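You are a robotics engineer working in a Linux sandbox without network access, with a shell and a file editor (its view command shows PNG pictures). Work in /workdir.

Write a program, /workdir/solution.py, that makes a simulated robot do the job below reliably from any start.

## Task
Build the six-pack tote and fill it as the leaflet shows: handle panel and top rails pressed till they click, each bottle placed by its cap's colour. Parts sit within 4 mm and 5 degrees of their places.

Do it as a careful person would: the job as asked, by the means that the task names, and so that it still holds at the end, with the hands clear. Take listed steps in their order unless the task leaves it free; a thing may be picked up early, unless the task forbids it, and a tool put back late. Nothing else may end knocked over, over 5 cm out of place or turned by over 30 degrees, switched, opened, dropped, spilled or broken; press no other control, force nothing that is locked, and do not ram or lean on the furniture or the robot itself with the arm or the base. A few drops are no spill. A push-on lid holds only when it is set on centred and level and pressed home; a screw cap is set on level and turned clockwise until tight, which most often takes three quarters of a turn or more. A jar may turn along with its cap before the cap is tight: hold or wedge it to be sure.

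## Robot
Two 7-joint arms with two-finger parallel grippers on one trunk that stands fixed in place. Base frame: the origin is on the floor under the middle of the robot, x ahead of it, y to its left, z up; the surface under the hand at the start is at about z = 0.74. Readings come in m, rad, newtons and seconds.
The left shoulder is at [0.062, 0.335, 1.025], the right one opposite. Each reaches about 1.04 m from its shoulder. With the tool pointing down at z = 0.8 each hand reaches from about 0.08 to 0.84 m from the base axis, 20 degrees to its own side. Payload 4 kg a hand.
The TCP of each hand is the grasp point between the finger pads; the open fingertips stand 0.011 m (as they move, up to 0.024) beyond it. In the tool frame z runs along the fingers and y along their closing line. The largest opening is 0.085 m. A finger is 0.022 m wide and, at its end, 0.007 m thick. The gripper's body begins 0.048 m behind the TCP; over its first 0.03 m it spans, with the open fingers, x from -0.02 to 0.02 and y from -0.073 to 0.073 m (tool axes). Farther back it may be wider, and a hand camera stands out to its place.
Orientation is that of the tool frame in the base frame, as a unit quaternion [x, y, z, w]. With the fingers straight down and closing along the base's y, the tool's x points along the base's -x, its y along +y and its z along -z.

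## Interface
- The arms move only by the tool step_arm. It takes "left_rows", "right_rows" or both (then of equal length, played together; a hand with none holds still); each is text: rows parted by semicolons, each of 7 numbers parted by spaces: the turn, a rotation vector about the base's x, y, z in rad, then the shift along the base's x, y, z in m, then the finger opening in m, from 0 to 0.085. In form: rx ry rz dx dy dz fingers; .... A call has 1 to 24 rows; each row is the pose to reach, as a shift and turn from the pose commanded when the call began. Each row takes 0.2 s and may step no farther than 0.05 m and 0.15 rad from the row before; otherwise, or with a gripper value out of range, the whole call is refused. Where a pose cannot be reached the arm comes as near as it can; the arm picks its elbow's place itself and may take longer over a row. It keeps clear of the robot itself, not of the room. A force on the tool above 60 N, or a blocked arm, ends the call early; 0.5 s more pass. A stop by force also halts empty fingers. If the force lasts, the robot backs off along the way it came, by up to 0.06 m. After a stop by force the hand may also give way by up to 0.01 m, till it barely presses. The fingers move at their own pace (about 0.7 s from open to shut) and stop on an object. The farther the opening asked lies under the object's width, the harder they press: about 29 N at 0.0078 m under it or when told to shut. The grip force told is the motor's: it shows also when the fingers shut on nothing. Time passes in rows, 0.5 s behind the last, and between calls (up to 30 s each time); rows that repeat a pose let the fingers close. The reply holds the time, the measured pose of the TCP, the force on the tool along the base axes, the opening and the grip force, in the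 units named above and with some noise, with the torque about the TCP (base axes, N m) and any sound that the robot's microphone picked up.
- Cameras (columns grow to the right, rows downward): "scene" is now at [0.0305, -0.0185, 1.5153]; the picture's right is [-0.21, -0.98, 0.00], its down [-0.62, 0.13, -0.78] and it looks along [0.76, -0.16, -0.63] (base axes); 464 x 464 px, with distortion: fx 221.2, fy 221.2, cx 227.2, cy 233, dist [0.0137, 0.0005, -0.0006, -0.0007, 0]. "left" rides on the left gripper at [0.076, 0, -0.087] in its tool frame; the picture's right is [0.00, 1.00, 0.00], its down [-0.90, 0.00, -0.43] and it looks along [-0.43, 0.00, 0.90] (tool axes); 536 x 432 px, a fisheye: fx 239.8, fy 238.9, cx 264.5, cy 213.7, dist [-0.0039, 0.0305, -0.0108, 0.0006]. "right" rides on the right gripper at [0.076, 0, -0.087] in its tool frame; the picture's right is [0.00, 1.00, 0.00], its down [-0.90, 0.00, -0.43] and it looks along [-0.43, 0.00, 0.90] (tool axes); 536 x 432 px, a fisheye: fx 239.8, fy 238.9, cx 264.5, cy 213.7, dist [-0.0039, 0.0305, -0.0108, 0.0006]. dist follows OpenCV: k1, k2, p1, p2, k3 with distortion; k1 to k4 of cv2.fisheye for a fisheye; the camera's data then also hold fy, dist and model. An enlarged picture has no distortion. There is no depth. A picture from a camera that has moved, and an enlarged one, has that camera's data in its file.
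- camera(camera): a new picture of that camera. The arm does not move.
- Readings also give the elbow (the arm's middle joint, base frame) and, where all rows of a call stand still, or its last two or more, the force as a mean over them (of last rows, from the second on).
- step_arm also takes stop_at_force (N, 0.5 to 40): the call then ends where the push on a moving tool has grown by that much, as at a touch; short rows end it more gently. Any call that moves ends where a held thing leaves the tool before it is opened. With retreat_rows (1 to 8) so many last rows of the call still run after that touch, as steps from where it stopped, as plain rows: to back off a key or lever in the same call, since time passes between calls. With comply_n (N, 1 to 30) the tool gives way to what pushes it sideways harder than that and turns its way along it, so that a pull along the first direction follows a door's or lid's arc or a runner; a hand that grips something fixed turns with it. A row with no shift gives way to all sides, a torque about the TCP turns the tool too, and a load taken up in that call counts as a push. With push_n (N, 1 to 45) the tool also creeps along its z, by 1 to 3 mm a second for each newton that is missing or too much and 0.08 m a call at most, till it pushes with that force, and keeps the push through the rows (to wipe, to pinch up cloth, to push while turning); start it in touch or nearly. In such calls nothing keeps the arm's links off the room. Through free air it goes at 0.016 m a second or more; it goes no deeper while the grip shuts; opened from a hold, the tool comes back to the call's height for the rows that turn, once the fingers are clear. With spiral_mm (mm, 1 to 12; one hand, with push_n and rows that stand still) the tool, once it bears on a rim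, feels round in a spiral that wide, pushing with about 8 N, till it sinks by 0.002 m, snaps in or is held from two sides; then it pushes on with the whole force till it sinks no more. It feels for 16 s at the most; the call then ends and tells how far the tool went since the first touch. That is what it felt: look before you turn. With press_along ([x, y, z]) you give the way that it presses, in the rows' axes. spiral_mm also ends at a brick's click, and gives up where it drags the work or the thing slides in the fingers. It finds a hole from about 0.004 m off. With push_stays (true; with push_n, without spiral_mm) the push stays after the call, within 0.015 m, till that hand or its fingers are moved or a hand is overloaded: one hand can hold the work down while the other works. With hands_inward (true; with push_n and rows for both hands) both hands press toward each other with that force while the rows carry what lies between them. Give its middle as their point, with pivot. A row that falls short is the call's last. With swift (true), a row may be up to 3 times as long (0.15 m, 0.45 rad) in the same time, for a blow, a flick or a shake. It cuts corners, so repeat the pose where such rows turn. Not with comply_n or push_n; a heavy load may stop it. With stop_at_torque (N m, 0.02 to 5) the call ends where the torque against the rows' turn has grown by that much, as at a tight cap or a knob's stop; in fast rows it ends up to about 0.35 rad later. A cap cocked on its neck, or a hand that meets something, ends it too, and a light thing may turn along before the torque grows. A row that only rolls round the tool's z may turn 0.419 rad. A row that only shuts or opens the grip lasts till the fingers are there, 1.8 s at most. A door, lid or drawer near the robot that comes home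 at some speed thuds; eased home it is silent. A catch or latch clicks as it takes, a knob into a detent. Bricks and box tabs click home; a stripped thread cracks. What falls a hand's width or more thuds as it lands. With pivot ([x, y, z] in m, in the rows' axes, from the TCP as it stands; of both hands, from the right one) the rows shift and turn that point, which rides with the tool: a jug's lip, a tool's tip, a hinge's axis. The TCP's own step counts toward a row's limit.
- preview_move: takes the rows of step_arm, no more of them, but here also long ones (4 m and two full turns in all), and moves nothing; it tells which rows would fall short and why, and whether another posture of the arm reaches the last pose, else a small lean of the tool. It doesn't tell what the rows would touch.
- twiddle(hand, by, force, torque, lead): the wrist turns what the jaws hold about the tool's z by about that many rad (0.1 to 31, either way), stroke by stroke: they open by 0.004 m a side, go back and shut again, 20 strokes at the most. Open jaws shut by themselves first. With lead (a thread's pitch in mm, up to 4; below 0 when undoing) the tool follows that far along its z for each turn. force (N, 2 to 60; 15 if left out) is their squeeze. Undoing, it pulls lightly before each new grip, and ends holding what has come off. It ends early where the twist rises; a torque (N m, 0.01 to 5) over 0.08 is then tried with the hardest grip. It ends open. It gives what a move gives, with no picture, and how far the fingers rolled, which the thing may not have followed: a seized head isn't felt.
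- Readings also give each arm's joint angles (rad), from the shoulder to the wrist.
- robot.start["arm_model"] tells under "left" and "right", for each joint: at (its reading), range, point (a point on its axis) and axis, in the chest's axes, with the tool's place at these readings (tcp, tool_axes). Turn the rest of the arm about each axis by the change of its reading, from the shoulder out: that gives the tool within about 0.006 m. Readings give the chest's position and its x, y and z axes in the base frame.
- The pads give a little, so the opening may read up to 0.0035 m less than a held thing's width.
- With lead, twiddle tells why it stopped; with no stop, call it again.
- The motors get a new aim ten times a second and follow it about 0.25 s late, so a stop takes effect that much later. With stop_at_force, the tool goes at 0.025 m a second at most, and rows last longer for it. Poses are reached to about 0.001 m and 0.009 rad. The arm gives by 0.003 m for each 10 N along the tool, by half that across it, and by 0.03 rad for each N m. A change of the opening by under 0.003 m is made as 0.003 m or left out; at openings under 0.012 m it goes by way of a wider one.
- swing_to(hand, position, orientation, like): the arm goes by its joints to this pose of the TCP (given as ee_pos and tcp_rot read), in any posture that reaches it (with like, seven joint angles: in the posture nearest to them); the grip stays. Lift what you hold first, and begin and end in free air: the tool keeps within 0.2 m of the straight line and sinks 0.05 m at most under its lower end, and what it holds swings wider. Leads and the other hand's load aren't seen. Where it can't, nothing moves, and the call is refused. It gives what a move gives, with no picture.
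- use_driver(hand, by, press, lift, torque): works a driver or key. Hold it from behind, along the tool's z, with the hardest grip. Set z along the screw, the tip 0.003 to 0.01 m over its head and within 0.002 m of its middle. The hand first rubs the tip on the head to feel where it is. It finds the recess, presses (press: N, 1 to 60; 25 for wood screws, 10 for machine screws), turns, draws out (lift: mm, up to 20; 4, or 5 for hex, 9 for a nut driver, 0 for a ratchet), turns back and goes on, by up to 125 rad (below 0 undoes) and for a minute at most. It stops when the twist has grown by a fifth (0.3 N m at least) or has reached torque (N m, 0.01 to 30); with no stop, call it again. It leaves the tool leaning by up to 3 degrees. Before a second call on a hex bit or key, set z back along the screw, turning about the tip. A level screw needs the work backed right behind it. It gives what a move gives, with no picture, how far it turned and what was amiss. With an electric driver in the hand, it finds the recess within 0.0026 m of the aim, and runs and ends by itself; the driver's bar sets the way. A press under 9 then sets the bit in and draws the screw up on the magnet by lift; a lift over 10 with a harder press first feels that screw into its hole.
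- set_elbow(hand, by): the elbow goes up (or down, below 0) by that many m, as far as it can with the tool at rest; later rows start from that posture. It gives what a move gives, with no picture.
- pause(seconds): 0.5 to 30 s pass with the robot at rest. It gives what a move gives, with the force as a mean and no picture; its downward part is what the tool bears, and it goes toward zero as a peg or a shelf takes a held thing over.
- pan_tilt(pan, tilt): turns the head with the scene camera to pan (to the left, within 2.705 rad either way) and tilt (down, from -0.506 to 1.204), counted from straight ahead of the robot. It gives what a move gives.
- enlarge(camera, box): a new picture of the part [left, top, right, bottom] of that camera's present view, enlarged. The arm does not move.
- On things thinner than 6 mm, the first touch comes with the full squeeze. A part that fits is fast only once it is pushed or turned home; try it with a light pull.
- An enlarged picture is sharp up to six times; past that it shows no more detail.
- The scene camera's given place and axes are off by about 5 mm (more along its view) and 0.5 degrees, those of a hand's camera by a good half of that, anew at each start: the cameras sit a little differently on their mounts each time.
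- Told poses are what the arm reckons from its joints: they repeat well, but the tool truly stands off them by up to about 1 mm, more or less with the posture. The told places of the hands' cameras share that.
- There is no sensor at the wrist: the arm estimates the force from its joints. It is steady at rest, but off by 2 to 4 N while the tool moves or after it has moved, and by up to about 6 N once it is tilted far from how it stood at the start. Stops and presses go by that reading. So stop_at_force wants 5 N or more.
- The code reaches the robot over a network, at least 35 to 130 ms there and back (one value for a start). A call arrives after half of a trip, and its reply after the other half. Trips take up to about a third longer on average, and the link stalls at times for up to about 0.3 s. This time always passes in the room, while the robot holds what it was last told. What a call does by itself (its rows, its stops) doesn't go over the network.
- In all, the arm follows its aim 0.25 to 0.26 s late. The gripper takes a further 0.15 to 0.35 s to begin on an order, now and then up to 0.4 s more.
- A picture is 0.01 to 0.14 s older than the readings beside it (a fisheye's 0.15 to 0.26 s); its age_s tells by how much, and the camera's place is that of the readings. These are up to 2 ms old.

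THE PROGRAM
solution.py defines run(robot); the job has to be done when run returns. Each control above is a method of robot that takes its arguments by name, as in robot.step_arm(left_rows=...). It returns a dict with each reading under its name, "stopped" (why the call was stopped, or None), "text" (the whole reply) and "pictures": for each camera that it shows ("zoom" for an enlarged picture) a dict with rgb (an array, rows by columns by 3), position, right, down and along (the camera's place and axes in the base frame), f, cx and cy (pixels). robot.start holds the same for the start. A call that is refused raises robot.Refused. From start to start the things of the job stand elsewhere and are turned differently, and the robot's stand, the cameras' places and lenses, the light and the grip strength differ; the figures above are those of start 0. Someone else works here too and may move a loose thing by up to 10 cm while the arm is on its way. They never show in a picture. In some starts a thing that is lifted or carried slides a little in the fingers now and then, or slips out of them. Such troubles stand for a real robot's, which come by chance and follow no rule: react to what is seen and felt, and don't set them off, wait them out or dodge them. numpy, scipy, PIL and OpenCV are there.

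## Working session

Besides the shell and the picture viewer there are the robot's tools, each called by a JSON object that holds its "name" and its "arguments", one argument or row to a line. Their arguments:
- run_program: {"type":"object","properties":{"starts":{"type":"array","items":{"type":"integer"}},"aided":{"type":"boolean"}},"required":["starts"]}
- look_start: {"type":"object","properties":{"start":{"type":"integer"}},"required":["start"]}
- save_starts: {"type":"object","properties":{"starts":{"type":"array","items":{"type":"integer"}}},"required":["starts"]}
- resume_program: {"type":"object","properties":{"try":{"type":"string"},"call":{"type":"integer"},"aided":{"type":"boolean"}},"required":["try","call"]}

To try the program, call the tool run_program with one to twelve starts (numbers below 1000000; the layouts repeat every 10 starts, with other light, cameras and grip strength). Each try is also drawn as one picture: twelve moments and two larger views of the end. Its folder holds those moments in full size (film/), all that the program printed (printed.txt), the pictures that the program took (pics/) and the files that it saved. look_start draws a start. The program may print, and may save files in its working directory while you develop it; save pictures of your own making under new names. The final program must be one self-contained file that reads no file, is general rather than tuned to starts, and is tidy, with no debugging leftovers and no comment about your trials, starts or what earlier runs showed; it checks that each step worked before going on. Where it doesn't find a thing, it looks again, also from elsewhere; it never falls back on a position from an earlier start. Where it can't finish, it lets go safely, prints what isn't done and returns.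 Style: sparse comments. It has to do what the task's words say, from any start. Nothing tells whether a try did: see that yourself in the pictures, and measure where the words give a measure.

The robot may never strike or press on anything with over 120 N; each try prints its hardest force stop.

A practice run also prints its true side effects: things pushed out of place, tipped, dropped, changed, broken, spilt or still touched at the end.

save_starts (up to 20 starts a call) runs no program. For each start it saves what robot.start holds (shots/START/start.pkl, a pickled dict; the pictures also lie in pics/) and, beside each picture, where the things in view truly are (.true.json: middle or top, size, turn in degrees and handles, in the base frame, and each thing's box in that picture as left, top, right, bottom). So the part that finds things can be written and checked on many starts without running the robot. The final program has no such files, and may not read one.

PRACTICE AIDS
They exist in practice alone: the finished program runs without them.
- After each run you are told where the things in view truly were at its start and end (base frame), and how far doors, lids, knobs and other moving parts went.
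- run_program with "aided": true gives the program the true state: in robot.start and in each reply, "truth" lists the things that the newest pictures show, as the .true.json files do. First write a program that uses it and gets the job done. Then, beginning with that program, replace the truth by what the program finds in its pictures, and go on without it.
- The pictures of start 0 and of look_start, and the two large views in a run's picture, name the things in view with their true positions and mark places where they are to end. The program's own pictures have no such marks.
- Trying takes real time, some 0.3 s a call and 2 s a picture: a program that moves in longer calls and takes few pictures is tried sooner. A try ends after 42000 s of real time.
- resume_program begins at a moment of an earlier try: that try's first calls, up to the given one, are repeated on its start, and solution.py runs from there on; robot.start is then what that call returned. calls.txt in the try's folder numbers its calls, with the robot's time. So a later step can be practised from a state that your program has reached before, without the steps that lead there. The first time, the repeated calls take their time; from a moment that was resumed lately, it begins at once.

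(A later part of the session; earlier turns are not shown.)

```bash
cd /workdir; ls; ls src dev; wc -l src/*.py; cat dev/build.sh; cat dev/m1.py; cat dev/head.py
```

```text
dev
pics
runs
shots
solution.py
src
src_v19
start0
dev:
b1.py
b2.py
b3.py
b4.py
b5.py
base0.py
build.sh
ex1.py
ex2.py
ex3.py
ex4.py
ex5.py
ex6.py
ex7.py
f.py
head.py
kin0.py
m1.pkl
m1.py
m2.py
meas.py
mont.py
n.sh
off.py
q.py
r1.py
r2.py
rep.py
t1.py
t2.py
top.py

src:
a_geom.py
b_shapes.py
c_vision.py
c_x_fallen.py
d_arm.py
e_eyes.py
f_plan.py
g_bench.py
h_job.py
   105 src/a_geom.py
   273 src/b_shapes.py
   324 src/c_vision.py
   101 src/c_x_fallen.py
   167 src/d_arm.py
    62 src/e_eyes.py
   279 src/f_plan.py
   343 src/g_bench.py
   722 src/h_job.py
  2376 total
#!/bin/sh
cd /workdir; cat src/[a-y]_*.py dev/head.py "$@" > solution.py; python3 -m pyflakes solution.py 2>/dev/null; python3 -c "import ast;ast.parse(open('solution.py').read())"
RESUME, LAST = None, 99
def main(robot):
    if RESUME:
        jobs = [load_state('/workdir/runs/%s.pkl' % r, robot) for r in RESUME]
        def off(j):
            if 'left_ee_pos' in robot.start: return sum(np.abs(j.arms[h].T[:3, 3] - robot.start[h + '_ee_pos']).sum() for h in HANDS)
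            return min(np.linalg.norm(j.eyes.place(h)[:3, 3] - p['position']) for h in j.eyes.lens for p in robot.start['pictures'].values())
        job = min(jobs, key=off); note('resumed', [off(j) for j in jobs]); upgrade(job)
    else:
        job = Job(robot); job.persist(job.survey); job.colours = job.read_leaflet(); job.done = -1; save_state(job, 's')
    job.steps = WOODWORK + RAILS + [(BOTTLES[job.colours[i]], CELLS[i]) for i in (1, 0, 2, 4, 3, 5)]
    if job.done < 0:
        job.persist(job.make_room); job.done = 0; save_state(job, 0)
    while job.missing() and job.done < LAST:
        before_step(job)
        job.persist(job.fit_next); job.done = len(job.steps) - len(job.missing()); save_state(job, job.done)
    for a in job.arms.values(): job.park(a)
    note('DONE'); job.eyes.look('scene', together(job.family(job.floor)).corners(), 0.03)
def before_step(job): pass
def upgrade(job):
    if not hasattr(job, 'lost'): job.lost, job.rng = [], np.random.default_rng(0)
    for t in job.things:
        for k, v in dict(shape=t.pieces[0][0], fallen=False, fitted=t.seat is not None, trace=(), bound=None).items(): t.__dict__.setdefault(k, v)
    job.table.colour = 'table'
# ---- dev only
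import pickle as _pk, time as _time, traceback as _tb
np.set_printoptions(precision=2, suppress=True, linewidth=220)
class Recorder:
    def __init__(self, robot):
        self._r, self.start, self.Refused, self.log, self.t = robot, robot.start, robot.Refused, [], 0
    def __getattr__(self, name):
        def call(**kw):
            r = getattr(self._r, name)(**kw)
            self.t = r.get('t', self.t)
            slim = dict(r); slim['pictures'] = {k: {a: b for a, b in p.items() if a != 'rgb'} for k, p in (r.get('pictures') or {}).items()}
            self.log.append((name, kw, slim))
            if r.get('stopped'): note('STOP', r['stopped'][8:75])
            extra = [l for l in r['text'].splitlines() if name not in ('camera', 'enlarge') and not l.startswith(('t:', 'left_', 'right_', 'chest', 'head pan', 'stopped', 'left joints allow', 'right joints allow'))]
            extra = [l for l in extra if name != 'set_elbow']
            if extra: note('TEXT', ' / '.join(extra)[:300])
            return r
        return call
    def save(self):
        _pk.dump(dict(start=self.start, log=self.log), open('log.pkl', 'wb'))
_rec, _out = [None], [None]
def _fmt(x):
    if isinstance(x, np.ndarray) and x.shape == (4, 4):
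        return '[%.1f %.1f %.1f|%.2f %.2f %.2f]' % (*(x[:3, 3] / MM), *Rotation.from_matrix(x[:3, :3]).as_euler('xyz', degrees=True))
    if isinstance(x, str) and x.startswith('stopped in'): return 'stopped'
    if isinstance(x, (float, np.floating)): return '%.2f' % x
    return str(x)
def note(*a):
    r = _rec[0]
    print('%4d %4.0f' % ((len(r.log), r.t) if r else (0, 0)), *map(_fmt, a), file=_out[0], flush=True)
def run(robot):
    rec = _rec[0] = Recorder(robot); _out[0] = open('notes.txt', 'w')
    try: main(rec)
    except Exception as e:
        note(_tb.format_exc() if not isinstance(e, Trouble) else 'TROUBLE ' + str(e)); print(repr(e)[:100])
    finally: rec.save(); _out[0].close()
def _named():
    out = {}
    for k, v in globals().items():
        if isinstance(v, (Shape, Kind, type)) or k in ('LEAFLET', 'LEAFLET_FOOT'): out[k] = v
    for c in CAPS:
        out['B' + c] = BOTTLES[c]; out['P' + c] = bottle_pieces(c)
    return out
def save_state(job, tag):
    ids = {id(v): k for k, v in _named().items() if not isinstance(v, type) or v.__module__ == Job.__module__}; ids[id(job.robot)] = 'robot'
    class P(_pk.Pickler):
        def persistent_id(self, o): return ids.get(id(o))
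    for v in job.eyes.lens.values(): v.image = None; v.picture = {k: x for k, x in v.picture.items() if k != 'rgb'}
    P(open('state_%s.pkl' % tag, 'wb')).dump(job); note('STATE', tag)
def load_state(path, robot):
    names = dict(_named(), robot=robot)
    class U(_pk.Unpickler):
        def persistent_load(self, k): return names[k]
    return U(open(path, 'rb')).load()
```

```bash
cd /workdir; cat src/a_geom.py src/b_shapes.py
```

```text
"""Builds the six-pack tote shown on the leaflet and fills it with the six bottles."""
import math
from collections import namedtuple
from functools import cache, cached_property
from heapq import heappop, heappush, merge
from itertools import count, islice, product

import cv2
import numpy as np
from numpy.linalg import inv
from scipy.optimize import least_squares
from scipy.spatial import ConvexHull
from scipy.spatial.transform import Rotation

MM = 0.001
DEG = np.pi / 180
UP = np.array([0.0, 0.0, 1.0])
HANDS = ("left", "right")


class Trouble(Exception):
    """A step did not work out."""


class Dropped(Trouble):
    def __init__(self, arm):
        super().__init__(f"the {arm.load.name} has slipped out of the fingers")
        self.arm = arm


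# ---------------------------------------------------------------- poses

def pose(p=(0, 0, 0), R=None):
    T = np.eye(4)
    T[:3, 3] = p
    if R is not None:
        T[:3, :3] = R
    return T


def about(axis, angle):
    c, s = math.cos(angle), math.sin(angle)
    return np.array((((1, 0, 0), (0, c, -s), (0, s, c)), ((c, 0, s), (0, 1, 0), (-s, 0, c)), ((c, -s, 0), (s, c, 0), (0, 0, 1)))[axis])


def turn(axis, degrees):
    return about("xyz".index(axis), degrees * DEG)


def flat(x, y, z, yaw=0.0):
    return pose((x, y, z), turn("z", yaw))


def apply(T, points):
    return np.asarray(points) @ T[:3, :3].T + T[:3, 3]


def shifted(T, by):
    return pose(T[:3, 3] + by, T[:3, :3])


def nudged(T, d):
    """T shifted by d[:3] and turned by d[3:] about its origin, in its own axes."""
    return T @ pose(d[:3], Rotation.from_rotvec(d[3:]).as_matrix())


def offset(A, B):
    """The nudge that takes A to B."""
    D = inv(A) @ B
    return np.r_[D[:3, 3], Rotation.from_matrix(D[:3, :3]).as_rotvec()]


def apart(A, B):
    """Distance in mm and angle in degrees between two poses."""
    d = offset(A, B)
    return np.linalg.norm(d[:3]) / MM, np.linalg.norm(d[3:]) / DEG


def between(A, B, s):
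    rot = Rotation.from_matrix(B[:3, :3] @ A[:3, :3].T).as_rotvec()
    return pose(A[:3, 3] + s * (B[:3, 3] - A[:3, 3]), Rotation.from_rotvec(s * rot).as_matrix() @ A[:3, :3])


def yaw_of(T):
    return np.arctan2(T[1, 0], T[0, 0]) / DEG


def wrap(degrees, period=360):
    return (degrees + period / 2) % period - period / 2


def unit(v):
    return v / (np.linalg.norm(v, axis=-1, keepdims=True) + 1e-12)


def pointing(heading, lean, roll=0.0):
    """Tool axes with the fingers leaning from straight down toward heading, camera on top."""
    return turn("z", heading) @ turn("y", -lean) @ np.diag([1.0, -1.0, -1.0]) @ turn("z", roll)


def spread(x, y, z, rx, ry, rz):
    """Standard deviations of a pose, given in mm and degrees."""
    return np.array([x * MM, y * MM, z * MM, rx * DEG, ry * DEG, rz * DEG])


# ---------------------------------------------------------------- shapes (drawn in mm)

class Shape:
    """Convex solids for hiding and bumping, and the edges that a camera sees."""

    def __init__(self, colour=None):
        self.colour = colour
        self.solids, self.corners, self.edges = [], [], []
        self.profile = None

    def solid(self, points):
        points = np.array(points, float) * MM
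        planes = ConvexHull(points).equations
        self.solids.append(planes[np.unique(planes.round(5), axis=0, return_index=True)[1]])
        self.corners.append(points)
        return self

    def block(self, xs, ys, zs):
        return self.solid([(x, y, z) for x in xs for y in ys for z in zs])

    def slab(self, outline, half):
        return self.solid([(x, y, z) for x, z in outline for y in (-half, half)])

    def edge(self, a, b, normal, other):
        self.edges.append([np.array(a) * MM, np.array(b) * MM, normal, other])

    def prism(self, outline, ends, axis, faces=(True, True), sides=True):
        """Edges of an anticlockwise outline drawn out along y (axis 1) or z (axis 2)."""
        def lift(p, w):
            return np.insert(np.array(p, float), axis, w)

        outline = np.array(outline, float)
        steps = np.roll(outline, -1, 0) - outline
        normals = unit(np.c_[steps[:, 1], -steps[:, 0]])
        for i, (a, step, n) in enumerate(zip(outline, steps, normals)):
            for w, sign, wanted in zip(ends, (-1, 1), faces):
                if wanted and np.linalg.norm(step) > 3:
                    self.edge(lift(a, w), lift(a + step, w), lift(n, 0), lift((0, 0), sign))
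            if sides and n @ normals[i - 1] < 0.8:
                self.edge(lift(a, ends[0]), lift(a, ends[1]), lift(n, 0), lift(normals[i - 1], 0))
        return self

    def slot(self, x, y, half_x, half_y, z):
        return self.prism(rectangle(half_x, half_y, x, y)[::-1], (z, z), 2, (False, True), False)

    @cached_property
    def hull(self):
        return np.vstack(self.corners)

    @cached_property
    def ball(self):
        middle = (self.hull.min(0) + self.hull.max(0)) / 2
        return middle, np.linalg.norm(self.hull - middle, axis=1).max()

    def holds(self, points):
        return np.any([(points @ planes[:, :3].T + planes[:, 3] < 0).all(1) for planes in self.solids], 0)

    @cached_property
    def wires(self):
        """Points along the edges of the solids."""
        points = []
        for corners, planes in zip(self.corners, self.solids):
            on = (np.abs(corners @ planes[:, :3].T + planes[:, 3]) < 1e-5).astype(int)
            for i, j in zip(*np.nonzero(np.triu(on @ on.T >= 2, 1))):
                count = int(np.linalg.norm(corners[i] - corners[j]) / (12 * MM)) + 2
                points.append(np.linspace(corners[i], corners[j], count))
        return np.unique(np.vstack(points).round(5), axis=0)

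    @cached_property
    def skin(self):
        """Points spread over the surface, and their outward normals, each as long as the area it stands for."""
        low, size = self.hull.min(0), np.ptp(self.hull, axis=0)
        counts = np.ceil(size / np.sqrt(size @ np.roll(size, 1) / 100)).astype(int)
        cells = low + size * (np.array(list(np.ndindex(*counts))) + 0.5) / counts
        points, normals = [], []
        for axis, way in product(range(3), (-1, 1)):
            out, layer = way * np.eye(3)[axis], cells[cells[:, axis] == cells[0, axis]]
            eye = self.ball[0] + 1000 * out
            share = cast(eye, layer, [(self, np.eye(4))])[0]
            on = np.isfinite(share)
            points += list(eye + share[on, None] * (layer[on] - eye))
            normals += [out * np.prod(np.delete(size / counts, axis))] * on.sum()
        return np.array(points), np.array(normals)

    @cached_property
    def flips(self):
        """The half turns after which the shape looks the same, and those after which it does not."""
        middle, found = self.ball[0], ([np.eye(4)], [])
        for axis in "xyz":
            T = pose(middle, turn(axis, 180)) @ pose(-middle)
            found[int(np.linalg.norm(apply(T, self.hull)[:, None] - self.hull, axis=2).min(1).max() > MM)].append(T)
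        return found

    @property
    def unlike(self):
        """One of each of the ways round that can be told apart."""
        return [np.eye(4)] + self.flips[1][:4 // len(self.flips[0]) - 1]


def rectangle(half_x, half_y, x=0, y=0):
    return [(x - half_x, y - half_y), (x + half_x, y - half_y), (x + half_x, y + half_y), (x - half_x, y + half_y)]


def mirrored(right_half):
    return list(right_half) + [(-x, z) for x, z in reversed(right_half)]


TONGUE, WALL, SLAT_HEIGHT, RAIL_HEIGHT, FLOOR_HEIGHT = 11.5, 96, 32, 12, 16
END_AT, DIVIDER_AT, SLAT_AT, TENON_AT = 108, 35, 71, 36
BOTTLE_HEIGHT = 228


def floor_shape():
    s = Shape("wood").block((-84, 84), (-124, 124), (-FLOOR_HEIGHT, 0))
    s.prism(rectangle(84, 124), (-FLOOR_HEIGHT, 0), 2).slot(0, 0, 4.5, 22.7, 0)
    for side in (-1, 1):
        s.slot(0, side * END_AT, 60.8, 6.5, 0).slot(0, side * DIVIDER_AT, 50.7, 3.5, 0)
    return s


def end_shape():
    s = Shape("wood").block((-82, 82), (-6, 6), (0, WALL)).block((-60, 60), (-6, 6), (-TONGUE, 0))
    section = [(-82, -6), (82, -6), (82, 6)]
    for x, half in ((SLAT_AT, 3.5), (0, 4.5), (-SLAT_AT, 3.5)):
        section += [(x + half, 6), (x + half, 0), (x - half, 0), (x - half, 6)]
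    s.prism(section + [(-82, 6)], (0, WALL), 2, (False, True))
    for x, side in ((-71, -1), (71, 1)):
        s.edge((x - 11, -6, 0), (x + 11, -6, 0), (0, -1, 0), (0, 0, -1))
        s.block((side * TENON_AT - 10, side * TENON_AT + 10), (-6, 0), (WALL, WALL + 9))
        s.prism(rectangle(10, 3, side * TENON_AT, -3), (WALL, WALL + 9), 2, (False, True))
    return s.prism(rectangle(60, 6), (1.5 - TONGUE, 0), 2, (True, False))


def divider_shape():
    s = Shape("wood").block((-67.5, 67.5), (-3, 3), (0, 35)).block((-50, 50), (-3, 3), (-TONGUE, 0))
    for side in (-1, 1):
        s.slab([(side * x, z) for x, z in ((4.5, 35), (67.5, 35), (67.5, 66), (63.5, 70), (7.5, 70), (4.5, 66))], 3)
    half = [(50, 1.2 - TONGUE), (50, 0), (67.5, 0), (67.5, 66), (63.5, 70), (7.5, 70), (4.5, 66), (4.5, 35)]
    return s.prism(mirrored(half), (-3, 3), 1)


def handle_shape():
    s = Shape("green").block((-22, 22), (-4, 4), (-TONGUE, 0)).block((-107.5, 107.5), (-4, 4), (35.5, 95))
    s.block((-31.5, 31.5), (-4, 4), (0, 36)).slab(mirrored([(90, 95), (62.5, 158)]), 4)
    s.slab(mirrored([(59.5, 184), (58, 195), (48, 205)]), 4)
    for side in (-1, 1):
        s.block((side * 38.5, side * 107.5), (-4, 4), (0, 36))
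        s.slab([(side * x, z) for x, z in ((43, 158), (62, 158), (59.5, 184), (43, 184))], 4)
    half = [(22, 0.7 - TONGUE), (22, 0), (28.5, 0), (31.5, 4), (31.5, 35.5), (38.5, 35.5), (38.5, 4), (41.5, 0),
            (107.5, 0), (107.5, 95), (90, 95), (62, 159), (58, 195), (48, 205)]
    s.prism(mirrored(half), (-4, 4), 1)
    for z, facing in ((158, 1), (184, -1)):
        for y in (-4, 4):
            s.edge((-30, y, z), (30, y, z), (0, 0, facing), (0, np.sign(y), 0))
    return s


def bar_shape(colour, half_x, half_y, height):
    s = Shape(colour).block((-half_x, half_x), (-half_y, half_y), (0, height))
    return s.prism(rectangle(half_x, half_y), (0, height), 2)


def rail_shape():
    s = bar_shape("green", 82, 9, RAIL_HEIGHT)
    for side in (-1, 1):
        s.slot(side * TENON_AT, 0, 10.6, 3.6, RAIL_HEIGHT)
    return s


def round_shape(colour, profile):
    s = Shape(colour)
    s.profile = np.array(profile) * MM
    for ends in zip(profile[:-1], profile[1:]):
        s.solid([(r * np.cos(a), r * np.sin(a), z) for r, z in ends for a in np.arange(12) * np.pi / 6])
    return s


@cache
def bottle_pieces(colour):
    """Foot, label, shoulder, neck label, neck and cap."""
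    bands = [(None, [(30.3, 0), (30.3, 30)]), (colour, [(30.5, 30), (30.5, 110)]),
             ("glass", [(30.3, 110), (30.3, 122), (15, 175)]), (colour, [(15.3, 175), (14, 200)]),
             ("glass", [(13.7, 200), (12.7, 222)]), ("cap", [(16, 222), (13.5, BOTTLE_HEIGHT)])]
    return [(round_shape(*band), np.eye(4)) for band in bands]


FLOOR, END, DIVIDER, HANDLE = floor_shape(), end_shape(), divider_shape(), handle_shape()
PLAIN_SLAT, NAME_SLAT = bar_shape("wood", 107.5, 3, SLAT_HEIGHT), bar_shape("green", 107.5, 3, SLAT_HEIGHT)
RAIL = rail_shape()
LEANING = pose(R=turn("y", 31) @ turn("z", 90))
LEAFLET = [(bar_shape("paper", 210, 2, 297), LEANING)]
LEAFLET_FOOT = [(bar_shape("paper", 210, 2, 50), LEANING), (Shape("table").block((-35, 0), (-210, 210), (-1, 0)), np.eye(4))]
PANEL_RACK, SLAT_RACK = bar_shape("rack", 80, 95, 18), bar_shape("rack", 60, 100, 16)


def fingertip(opening):
    """How far the fingers reach past the TCP, in mm as the opening."""
    return np.sqrt(57.5 ** 2 - (opening / 2 - 5.5) ** 2) - 33


@cache
def gripper_shape(opening):
    """The hand in its tool frame at this opening in mm."""
    half, tip = opening / 2, fingertip(opening)
    elbow, elbow_z = 61.5 + 0.63 * half - 0.0075 * half ** 2, -66 - 0.4 * half
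    s = Shape()
    for side in (-1, 1):
        def piece(x, outline):
            s.solid([(sx * x, side * y, z) for y, z in outline for sx in (-1, 1)])

        piece(11, rectangle(3.5, 19, half + 3.5, tip - 19))
        piece(8, rectangle(6.3, 17, half + 6.3, tip - 23))
        piece(14, [(half + 2, tip - 38), (half + 13, tip - 38), (half + 31, tip - 44), (half + 34, tip - 50),
                   (half + 2, tip - 53)])
        piece(19, [(half + 2, tip - 41), (half + 14, tip - 41), (20, -80), (7, -80)])
        piece(16, [(half + 22, tip - 50), (half + 34, tip - 46), (elbow, elbow_z + 5), (elbow, elbow_z - 4),
                   (elbow - 10, elbow_z - 6)])
        piece(12, [(elbow - 20, elbow_z + 12), (elbow - 8, elbow_z - 6), (35, -90), (25, -75)])
    s.solid([(x, side * y, z) for x in (-20, 20) for side in (-1, 1) for y, z in ((20, -48), (42, -78), (38, -100))])
    ring = np.arange(10) * np.pi / 5
    s.solid([(r * np.cos(a), r * np.sin(a), z) for r, z in ((39, -98), (42, -200), (48, -310)) for a in ring])
    return s.block((-56, -30), (-17, 17), (-122, -82)).block((36, 87), (-46, 46), (-177, -130))


CAMERA = Shape().slab([(66, -94), (90, -82), (103, -105), (78, -118), (38, -128)], 17)


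def hand_at(T, width):
    return [(gripper_shape(int(round(width / MM))), T), (CAMERA, T)]


def cast(eye, points, pieces, grow=0.0):
    """For rays from the eye through the points: at what share of the way each first meets a piece, and which."""
    first, which = np.full(len(points), np.inf), np.full(len(points), -1)
    for i, (shape, T) in enumerate(pieces):
        back = inv(T)
        start = apply(back, eye)
        rays = apply(back, points) - start
        middle, radius = shape.ball
        near = np.flatnonzero(np.linalg.norm(np.cross(unit(rays), middle - start), axis=1) < radius + grow)
        for planes in shape.solids if len(near) else ():
            rate = rays[near] @ planes[:, :3].T
            rate[np.abs(rate) < 1e-12] = 1e-12
            reach = (grow - planes[:, :3] @ start - planes[:, 3]) / rate
            enter = np.where(rate < 0, reach, 0).max(1)
            hit = (enter < np.where(rate > 0, reach, np.inf).min(1)) & (enter < first[near]) & (enter > 0)
            first[near[hit]], which[near[hit]] = enter[hit], i
    return first, which


def hidden(eye, points, pieces, grow):
    return cast(eye, points, pieces, grow)[0] < 1


def gap(moving, standing, most=0.03):
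    """About how far two sets of pieces stay apart, up to most."""
    def box(piece):
        corners = apply(piece[1], piece[0].hull)
        return corners.min(0), corners.max(0)

    least, boxes = most, [box(piece) for piece in standing]
    for a in moving:
        low, high = box(a)
        for b, (other_low, other_high) in zip(standing, boxes):
            if (low < other_high + least).all() and (other_low < high + least).all():
                for (wired, A), (solid, B) in ((a, b), (b, a)):
                    points = apply(inv(B) @ A, wired.wires)
                    points = points[((points > solid.hull.min(0) - least) & (points < solid.hull.max(0) + least)).all(1)]
                    for planes in solid.solids if len(points) else ():
                        least = min(least, (points @ planes[:, :3].T + planes[:, 3]).max(1).min())
    return least
```

```bash
cd /workdir; cat src/c_vision.py src/c_x_fallen.py
```

```text
# ---------------------------------------------------------------- pictures and edge fitting

# Each material's span of red over green, green over blue and brightness, as logarithms.
ANY = (-9, -8, 8, 9)
COLOURS = {"wood": ((0.0, 0.08, 0.7, 0.9), (0.1, 0.22, 0.9, 1.2), (2.8, 3.3, 8, 9)),
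           "rack": ((0.08, 0.18, 0.7, 0.9), (0.0, 0.08, 0.5, 0.7), (2.0, 2.6, 4.5, 4.9)),
           "green": ((-9, -8, -0.3, -0.15), (0.0, 0.1, 8, 9), (1.8, 2.3, 4.6, 4.9)),
           "yellow": ((-0.1, 0.0, 0.3, 0.45), (0.5, 0.75, 8, 9), (3.0, 3.4, 8, 9)),
           "red": ((0.6, 0.85, 8, 9), (-0.4, -0.2, 0.3, 0.5), (2.6, 3.0, 8, 9)),
           "blue": ((-9, -8, -0.45, -0.3), (-9, -8, -0.28, -0.16), (2.8, 3.2, 8, 9)),
           "glass": ((-0.15, 0.0, 8, 9), ANY, (-9, -8, 3.5, 4.0)),
           "table": ((-0.45, -0.32, -0.1, -0.02), (-0.26, -0.18, 0.04, 0.12), (3.3, 3.8, 8, 9)),
           "paper": ((-0.04, 0.0, 0.16, 0.22), (-0.06, -0.02, 0.16, 0.24), (4.2, 4.5, 8, 9))}
CAPS = ("yellow", "red", "blue")


class View:
    """A picture with the place of its camera."""

    def __init__(self, picture, camera, mount=np.zeros(6), white=np.ones(3), blockers=()):
        self.picture, self.camera, self.white, self.blockers = picture, camera, white, list(blockers)
        axes = np.array([picture["right"], picture["down"], picture["along"]]).T
        self.told = pose(picture["position"], Rotation.from_matrix(axes).as_matrix())
        self.T = nudged(self.told, mount)
        self.f = np.array([picture["f"], picture.get("fy", picture["f"])])
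        self.centre = np.array([picture["cx"], picture["cy"]])
        self.image = cv2.GaussianBlur(picture["rgb"].astype(np.float32), (0, 0), 0.6)
        self.size = np.array(self.image.shape[1::-1])

    def pixels(self, local):
        x, y, z = np.moveaxis(local, -1, 0)
        model, k = self.picture.get("model"), self.picture.get("dist")
        if model == "fisheye":
            r = np.hypot(x, y) + 1e-12
            t = np.arctan2(r, z)
            scale = t * (1 + k[0] * t ** 2 + k[1] * t ** 4 + k[2] * t ** 6 + k[3] * t ** 8) / r
            scale = np.where(t < 1.05, scale, 1e3 / r)
        else:
            scale = 1 / np.maximum(z, 1e-4)
            if model == "radial":
                r2 = np.minimum((x * x + y * y) * scale ** 2, 9)
                scale = scale * (1 + k[0] * r2 + k[1] * r2 ** 2)
        return np.stack([x * scale, y * scale], -1) * self.f + self.centre

    def project(self, points):
        return self.pixels(apply(inv(self.T), points))

    def rays(self, pixels):
        xy = (np.asarray(pixels, float) - self.centre) / self.f
        if self.picture.get("model") == "fisheye":
            slopes = np.tan(np.linspace(1e-6, 1.04, 100))
            marks = (self.pixels(np.c_[slopes, 0 * slopes, np.ones(100)])[:, 0] - self.centre[0]) / self.f[0]
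            xy *= np.interp(np.linalg.norm(xy, axis=-1, keepdims=True), marks, slopes / marks)
        return unit(np.concatenate([xy, np.ones_like(xy[..., :1])], -1) @ self.T[:3, :3].T)

    def inside(self, pixels, margin=3):
        return ((pixels > margin) & (pixels < self.size - 1 - margin)).all(-1)

    def colours(self, pixels, image=None):
        grid = pixels.reshape(len(pixels), -1, 2).astype(np.float32)
        image = self.image if image is None else image
        out = np.concatenate([cv2.remap(image, part, None, cv2.INTER_LINEAR, borderMode=cv2.BORDER_REPLICATE)
                              for part in np.array_split(grid, len(grid) // 30000 + 1)])
        return out.reshape(pixels.shape[:-1] + image.shape[2:])

    def likeness(self, rgb, colour):
        """From 0 to 1, how much these pixel values look like a material."""
        r, g, b = np.moveaxis(np.log(np.maximum(rgb, 0) / self.white + 4), -1, 0)
        out = np.ones(rgb.shape[:-1], np.float32)
        for value, (rise, top, end, fall) in zip((r - g, g - b, (r + g + b) / 3), COLOURS.get(colour, ())):
            out *= np.clip(np.minimum((value - rise) / (top - rise), (fall - value) / (fall - end)), 0, 1)
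        return out

    def cover(self, pieces):
        """The pixels on which these pieces lie."""
        mask = np.zeros(self.image.shape[:2], np.uint8)
        for shape, T in pieces:
            for corners in shape.corners:
                pixels = self.project(apply(T, corners))
                pixels = pixels[(np.abs(pixels) < 5000).all(1)]
                if len(pixels) > 2:
                    cv2.fillConvexPoly(mask, cv2.convexHull(pixels.round().astype(np.int32)), 1)
        return mask > 0


class Body:
    """Shapes that move as one, with a pose and how far that may be off."""

    def __init__(self, pieces, T, doubt=None):
        self.pieces = [(pieces, np.eye(4))] if isinstance(pieces, Shape) else pieces
        self.T, self.doubt = T.copy(), doubt
        self.support, self.seen, self.error = 0.0, 0, doubt

    def placed(self, T=None):
        return [(shape, (self.T if T is None else T) @ t) for shape, t in self.pieces]

    def corners(self):
        return np.vstack([apply(T, shape.hull) for shape, T in self.placed()])


def round_samples(shape, eye):
    """Points on the outline and the rims of a label or a cap; glass mirrors too much to be of use."""
    rows = []
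    if shape.colour not in (None, "glass"):
        (r0, z0), (r1, z1) = shape.profile
        slope = (r1 - r0) / (z1 - z0)
        for z in np.arange(z0 + 4 * MM, z1 - 3 * MM, 4 * MM):
            r = r0 + slope * (z - z0)
            cosine = (r + slope * (eye[2] - z)) / np.hypot(eye[0], eye[1])
            if abs(cosine) < 0.9:
                for a in np.arctan2(eye[1], eye[0]) + np.arccos(cosine) * np.array([-1, 1]):
                    out = about(2, a)[:, 0]
                    rows.append([r * out + z * UP, unit(slope * out + UP), -out])
        for (r, z, way), a in product(((r0, z0, 1), (r1, z1, -1)), np.arange(30) * np.pi / 15):
            out = about(2, a)[:, 0]
            point = r * out + z * UP
            if unit(out - slope * UP) @ unit(eye - point) > 0.15:
                rows.append([point, np.cross(UP, out), way * unit(slope * out + UP)])
            elif shape.colour == "cap" and way < 0 and unit(eye - point)[2] > 0.15:
                rows.append([point, np.cross(UP, out), -out])
    return np.array(rows).reshape(-1, 3, 3).transpose(1, 0, 2)


def outline_samples(shape, T, view, spacing):
    """Points on the edges of a shape that face the camera: place, direction, and the way into the shape."""
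    eye = apply(inv(T), view.T[:3, 3])
    if shape.profile is not None:
        points, along, inward = round_samples(shape, eye)
        return apply(T, points), along @ T[:3, :3].T, inward @ T[:3, :3].T
    a, b, first, second = np.array(shape.edges).transpose(1, 0, 2)
    sight = unit(eye - (a + b) / 2)
    facing = np.maximum((first * sight).sum(1), (second * sight).sum(1)) > 0.02
    a, b, inward = a[facing], b[facing], -unit(first + second)[facing]
    length = np.linalg.norm(view.project(apply(T, a)) - view.project(apply(T, b)), axis=1)
    count = np.minimum(np.minimum(length / spacing, np.linalg.norm(b - a, axis=1) / (2 * MM)) + 0.5, 40).astype(int)
    index = np.repeat(np.arange(len(a)), count)
    share = (np.arange(len(index)) - np.repeat(np.cumsum(count) - count, count) + 0.5) / count[index]
    points = a[index] + (0.03 + 0.94 * share[:, None]) * (b - a)[index]
    return apply(T, points), unit(b - a)[index] @ T[:3, :3].T, inward[index] @ T[:3, :3].T


class Edges:
    """The visible edge points of a body in a view, and the steps in the picture near each."""
    STEP, PEAKS = 0.5, 6

    def __init__(self, body, view, obstacles, reach, spacing):
        found = [(*outline_samples(shape, T, view, spacing), shape.colour) for shape, T in body.placed()]
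        points, along, inward = (np.vstack([f[i] for f in found]) for i in range(3))
        colour = np.concatenate([[str(f[3])] * len(f[0]) for f in found])
        eye = view.T[:3, 3]
        keep = view.inside(view.project(points), 5)
        keep[keep] = ~hidden(eye, points[keep] - 0.5 * MM * inward[keep], obstacles, -0.4 * MM)
        keep[keep] = ~hidden(eye, points[keep], view.blockers, 2.5 * MM)
        self.points, along, inward, colour = points[keep], along[keep], inward[keep], colour[keep]
        self.body, self.view, self.count = body, view, int(keep.sum())
        if not self.count:
            return
        self.pixels = view.project(self.points)
        tangent = unit(view.project(self.points + 1e-4 * along) - self.pixels)
        self.normal = tangent[:, ::-1] * (1, -1)
        self.normal *= np.where(((view.project(self.points + 1e-4 * inward) - self.pixels) * self.normal).sum(1) > 0,
                                -1, 1)[:, None]
        pull = np.stack([((view.project(self.points + 1e-5 * e) - self.pixels) * self.normal).sum(1) / 1e-5
                         for e in np.eye(3)], 1)
        self.scale = np.linalg.norm(pull, axis=1) * MM
        self.by_body, self.by_view = self.lever(pull, body.T), -self.lever(pull, view.T)
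        self.find_steps(tangent, colour, min(reach * np.median(self.scale) + 3, 45))

    def lever(self, pull, T):
        return np.c_[pull @ T[:3, :3], np.cross(self.points - T[:3, 3], pull) @ T[:3, :3]]

    def find_steps(self, tangent, colour, reach):
        marks = np.arange(-int(reach / self.STEP) - 4, int(reach / self.STEP) + 5) * self.STEP
        line = self.pixels[:, None] + marks[:, None] * self.normal[:, None]
        rgb = np.mean([self.view.colours(line + s * tangent[:, None]) for s in (-2, -1, 0, 1, 2)], 0)
        rise = np.linalg.norm(rgb[:, 2:] - rgb[:, :-2], axis=2)
        left, middle, right = rise[:, 2:-4], rise[:, 3:-3], rise[:, 4:-2]
        place = marks[4:-4] + self.STEP * (left - right) / np.minimum(2 * (left + right - 2 * middle), -1e-6)
        strength = np.maximum(middle / (rgb[:, 4:-4].mean(2) + 40) - 0.015, 0)
        strength = strength / (strength + 0.06) * ((middle > left) & (middle >= right))
        for name in set(colour):
            rows = colour == name
            likeness = np.maximum(self.view.likeness(rgb[rows, :-8], name), self.view.likeness(rgb[rows, 2:-6], name))
            strength[rows] *= np.interp(likeness, (0, 1), (0.4 if name in CAPS else 0.1, 1))
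        best = np.argsort(-strength, axis=1)[:, :self.PEAKS]
        self.strength = np.take_along_axis(strength, best, 1)
        self.steps = np.where(self.strength > 0, np.take_along_axis(place, best, 1), 1e3)


def fit(views, bodies, others=(), reach=(4.0, 1.5, 1.0), view_doubt=None, spacing=7.0):
    """Moves the bodies (and, given a doubt, the cameras) till their edges lie on those in the views.

    Each entry of reach is one round and tells how far, in mm, it searches.
    """
    movers = list(bodies) + (list(views) if view_doubt is not None else [])
    doubt = np.concatenate([b.doubt for b in bodies] + [view_doubt] * (len(movers) - len(bodies)))
    first = [m.T.copy() for m in movers]
    rng = np.random.default_rng(0)
    for distance in reach:
        obstacles = [piece for b in bodies for piece in b.placed()] + list(others)
        sets = [Edges(b, v, obstacles, distance, spacing * (1.5 if distance > 3 else 1)) for v in views for b in bodies]
        sets = [e for e in sets if e.count]
        if not sets:
            break
        J = np.zeros((sum(e.count for e in sets), len(doubt)))
        owner = np.concatenate([[bodies.index(e.body)] * e.count for e in sets])
        row = 0
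        for e in sets:
            for mover, block in ((e.body, e.by_body), (e.view, e.by_view)):
                if mover in movers:
                    J[row:row + e.count, 6 * movers.index(mover):][:, :6] = block
            row += e.count
        J *= doubt
        steps, strength, scale = (np.concatenate([getattr(e, key) for e in sets]) for key in ("steps", "strength", "scale"))
        fine = np.hypot(0.6, 0.3 * scale)
        moved = np.concatenate([offset(a, m.T) for a, m in zip(first, movers)]) / doubt

        def score(x, blur):
            near = strength * np.exp(-0.5 * ((steps - (J @ x)[:, None]) / blur[:, None]) ** 2)
            return near.max(1).sum() - 2 * np.sum((x + moved) ** 2)

        def climb(x, blurs):
            for blur in blurs:
                for _ in range(3):
                    miss = steps - (J @ x)[:, None]
                    near = strength ** 2 * np.exp(-0.5 * (miss / blur[:, None]) ** 2)
                    near /= near.sum(1, keepdims=True) + 0.1
                    weight = 0.25 * near.sum(1) / blur ** 2
                    H = J.T @ (J * weight[:, None]) + np.eye(len(x))
                    x = x + np.linalg.solve(H, J.T @ (0.25 * (near * miss).sum(1) / blur ** 2) - x - moved)
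            return x, H

        wide = np.hypot(fine, 0.25 * distance * scale)
        starts = [np.zeros(len(doubt))]
        if distance > 2:
            guesses = rng.normal(size=(600, len(doubt)))
            guesses *= np.minimum(1, distance * rng.uniform(0.3, 1, 600) / np.abs(guesses @ J.T / scale).max(1))[:, None]
            starts += sorted(guesses, key=lambda x: -score(x, wide))[:8]
        results = [climb(x, (wide, (wide + fine) / 2, fine)) for x in starts] + [climb(starts[0], (fine, fine))]
        x, H = max(results, key=lambda r: score(r[0], fine))
        error = np.sqrt(np.diag(np.linalg.inv(H))) * doubt
        hit = (np.minimum(strength / 0.4, 1) * (np.abs(steps - (J @ x)[:, None]) < 1.5 * fine[:, None])).max(1)
        for i, mover in enumerate(movers):
            mover.T = nudged(mover.T, (x * doubt)[6 * i:6 * i + 6])
            if i < len(bodies):
                mover.seen, mover.error = int((owner == i).sum()), error[6 * i:6 * i + 6]
                mover.support = hit[owner == i].sum() / max(mover.seen, 1)
    return bodies


def stencil(pieces, view, count):
    """Points that a view shows of some pieces, by colour, and a fringe of points beside them."""
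    local = apply(inv(view.T), np.vstack([apply(T, shape.hull) for shape, T in pieces]))
    depth = local[:, 2].mean()
    across = local[:, :2] / np.maximum(local[:, 2:], 0.3 * depth) * depth
    low, high = across.min(0) - 0.015, across.max(0) + 0.015
    step = np.sqrt(np.prod(high - low) / 3000)
    u, v = np.meshgrid(np.arange(low[0], high[0], step), np.arange(low[1], high[1], step))
    eye, through = view.T[:3, 3], apply(view.T, np.c_[u.ravel(), v.ravel(), np.full(u.size, depth)])
    share, which = cast(eye, through, pieces)
    on = which >= 0
    distance = cv2.distanceTransform((~on).reshape(u.shape).astype(np.uint8), cv2.DIST_L2, 3).ravel() * step
    rng = np.random.default_rng(0)
    picks, fringe = rng.permutation(np.flatnonzero(on))[:count], (distance > 0.003) & (distance < 0.012)
    colours = np.array([str(shape.colour) for shape, _ in pieces])[which[picks]]
    points = eye + share[picks, None] * (through[picks] - eye)
    return {c: points[colours == c] for c in sorted(set(colours)) if c in COLOURS}, rng.permutation(through[fringe])[:count // 2]


def search(body, view, places, yaws, others=()):
    """Slides and turns a body to where its colours best match the view; tells how well, from 0 to 1."""
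    names = {shape.colour for shape, _ in body.pieces} & set(COLOURS)
    sharp = {c: view.likeness(view.image, c) for c in names}
    sharp["fringe"] = np.max([sharp[c] for c in names - {"table"}], 0)
    unknown = view.cover(list(others) + view.blockers)
    for image in sharp.values():
        image[unknown] = 0.2
    per_metre = view.f[0] / np.linalg.norm(body.T[:3, 3] - view.T[:3, 3])
    lying = flat(0, 0, 0, -yaw_of(body.T)) @ pose(body.T[2, 3] * UP, body.T[:3, :3])

    def best(places, yaws, blur, count, keep):
        maps = {c: np.pad(cv2.GaussianBlur(m, (0, 0), blur * per_metre), 1) for c, m in sharp.items()}
        middle, found = places.mean(0), []
        moves = (np.c_[places - middle, np.zeros(len(places))] @ view.T[:3, :3]).astype(np.float32)

        def total(points, colour):
            local = apply(inv(view.T), points).astype(np.float32) + moves[:, None]
            return view.colours(view.pixels(local) + 1, maps[colour]).sum(1)

        for yaw in yaws:
            T = flat(*middle, 0, yaw) @ lying
            inner, fringe = stencil([(shape, T @ t) for shape, t in body.pieces], view, count)
            scores = sum(total(p, c) for c, p in inner.items()) / sum(map(len, inner.values()))
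            scores = scores - 0.5 * total(fringe, "fringe") / len(fringe)
            found += [(scores[i], places[i], yaw) for i in np.argsort(-scores)[:keep]]
        return sorted(found, key=lambda f: -f[0])

    def distinct(found, count, distance, angle):
        leads = []
        for _, place, yaw in found:
            if all(np.linalg.norm(place - p) > distance or abs(wrap(yaw - a)) > angle for p, a in leads):
                leads.append((place, yaw))
                if len(leads) == count:
                    break
        return leads

    def refine(place, yaw):
        for step in (0.007, 0.005, 0.002):
            turns = np.arange(-2, 3) * step * 450 if len(yaws) > 1 else np.zeros(1)
            score, place, yaw = best(grid(place, 3 * step, step), yaw + turns, step / 2, 400, 1)[0]
        return score, place, yaw

    spots = distinct(best(places, yaws[::2], 0.009, 120, 60), 3, 0.07, 360)
    leads = sorted((f for place, _ in spots for f in best(grid(place, 0.048, 0.008), yaws, 0.005, 200, 3)), key=lambda f: -f[0])
    score, place, yaw = max((refine(*lead) for lead in distinct(leads, 4, 0.02, 10)), key=lambda f: f[0])
    body.T = flat(*place, 0, yaw) @ lying
    return score


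def grid(middle, reach, step):
    marks = np.arange(-round(reach / step), round(reach / step) + 1) * step
    return np.array(list(product(marks, marks))) + middle[:2]


# ---------------------------------------------------------------- finding a part that has fallen

def sample(image, pixels, outside):
    return cv2.remap(image, pixels.astype(np.float32), None, cv2.INTER_NEAREST, borderValue=outside)


class Relief:
    """A map of the height of whatever stands on the table."""
    CORNER, CELL, SIZE = np.array([0.3, -1.0]), 0.003, (340, 600)

    def __init__(self, pieces, level):
        cells = np.dstack(np.meshgrid(*map(np.arange, self.SIZE))).reshape(-1, 2)
        sky = np.array([0.7, 0, 1000])
        share = cast(sky, np.c_[self.CORNER + self.CELL * cells, np.full(len(cells), level)], pieces)[0]
        self.level = level
        self.heights = (sky[2] + np.minimum(share, 1) * (level - sky[2])).reshape(self.SIZE[::-1]).astype(np.float32)

    def rise(self, points):
        """How far each set of points has to go up to rest on the relief."""
        return (sample(self.heights, (points[..., :2] - self.CORNER) / self.CELL, self.level) - points[..., 2]).max(1)


class Clues:
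    """How much each pixel of an enlarged view speaks for or against a part of some colour."""

    def __init__(self, view, colour, known, earlier=None, vacated=()):
        self.view, self.eye = view, view.T[:3, 3]
        rays = view.rays(np.dstack(np.meshgrid(*map(np.arange, view.size)))[::2, ::2])
        pieces = known + view.blockers
        depth, which = (a.reshape(rays.shape[:2]) for a in cast(self.eye, self.eye + rays.reshape(-1, 3), pieces))
        same = np.array([shape.colour not in ("table", "paper", "green" if colour == "wood" else "wood") for shape, _ in pieces] + [True])

        def grown(mask, by):
            return cv2.resize(cv2.dilate(mask.astype(np.uint8), np.ones((by, by))), view.size.tolist()) > 0

        like = 2 * view.likeness(view.image, colour) - 1
        self.votes = np.where(grown(same[which], 3), np.minimum(like, 0), like)
        if earlier:
            low, high = (shrink(earlier.image, np.ones((2, 2))) for shrink in (cv2.erode, cv2.dilate))
            change = np.maximum(low - view.image, view.image - high).max(2) / view.white.mean()
            self.votes = np.where(grown(view.cover(vacated), 11), self.votes, np.minimum(like, np.interp(change, (3, 12), (-0.4, 1))))
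        self.votes[view.cover(view.blockers)] = 0
        self.depth = cv2.resize(np.minimum(depth, 9).astype(np.float32), view.size.tolist(), interpolation=cv2.INTER_NEAREST)
        self.range = np.median(depth[depth < 9]) if (depth < 9).any() else 1
        sure = cv2.GaussianBlur(self.votes, (0, 0), 1.5)[::2, ::2] > 0.3
        self.spots = self.eye + rays[sure] * np.minimum(depth, 1.2 * self.range)[sure, None]

    def rate(self, points, normals, blur):
        """The area of clues that each set of surface points covers."""
        votes = cv2.GaussianBlur(self.votes.astype(np.float32), (0, 0), blur * self.view.f[0] / self.range)
        out = points - self.eye.astype(np.float32)
        distance = np.linalg.norm(out, axis=2)
        pixels = self.view.pixels(out @ self.view.T[:3, :3].astype(np.float32))
        facing = np.maximum(-(normals * out).sum(2), 0) * (distance < sample(self.depth, pixels, 0) + 0.008)
        return (sample(votes, pixels, 0) * facing / distance ** 3).sum(1) * self.range ** 2


def coverage(shape, clues, poses):
    poses = np.array(poses)
    points, normals = (v @ poses[:, :3, :3].transpose(0, 2, 1) for v in shape.skin)
    return sum(c.rate(points + poses[:, None, :3, 3], normals, 2 * MM) for c in clues)


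def rummage(shape, clues, relief, rng, count=6):
    """Some poses, the best first, in which a part rests on the relief and covers the clues."""
    spots, middle = np.vstack([c.spots for c in clues]), shape.ball[0]
    skin = [v.astype(np.float32) for v in (shape.skin[0] - middle, shape.skin[1])]
    if not len(spots):
        return []

    def rate(R, places, blur):
        points, normals = (v @ R.as_matrix().transpose(0, 2, 1).astype(np.float32) for v in skin)
        places = places * (1, 1, 0)
        places[:, 2] = relief.rise(points * (0.96, 0.96, 1) + places[:, None])
        return sum(c.rate(points + places[:, None].astype(np.float32), normals, blur) for c in clues), places

    def jolt(n, yaw, tilt):
        tilts = rng.normal(size=(n, 3)) * (1, 1, 0) * tilt * (rng.random((n, 1)) < 0.5)
        return Rotation.from_rotvec(tilts * DEG) * Rotation.from_rotvec(rng.normal(size=(n, 1)) * yaw * DEG * UP)

    n = 6000
    sides = np.array([turn("x", 90), turn("x", -90)] * 4 + [turn(*way) for way in (("x", 0), ("x", 180), ("y", 90), ("y", -90))])
    R = jolt(3 * n, 360, 25) * Rotation.from_matrix(sides[rng.integers(len(sides), size=3 * n)])
    places = spots[rng.integers(len(spots), size=3 * n)] + 0.025 * rng.normal(size=(3 * n, 3))
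    scores = rate(R, places, 0.01)[0]
    for keep, step in ((600, 14), (400, 10), (200, 8), (200, 6), (120, 4), (80, 3), (60, 2), (60, 1.5), (40, 1)):
        parents, children = np.repeat(np.argsort(-scores)[:keep], n // keep), n // keep
        moves = np.arange(len(parents))[:, None] % children > 0
        R = jolt(len(parents), step * moves, step * moves) * R[parents]
        scores, places = rate(R, places[parents] + step * MM * moves * rng.normal(size=(len(parents), 3)), (1 + step / 2) * MM)
        best = scores.reshape(keep, -1).argmax(1) + np.arange(keep) * children
        R, places, scores = R[best], places[best], scores[best]
    found = []
    for i in np.argsort(-scores):
        T = pose(places[i], R[i].as_matrix()) @ pose(-middle)
        if all(np.linalg.norm(apply(T @ flip, shape.hull) - apply(other, shape.hull), axis=1).max() > 0.015
               for other in found for flip in sum(shape.flips, [])):
            found.append(T)
    return found[:count]
```

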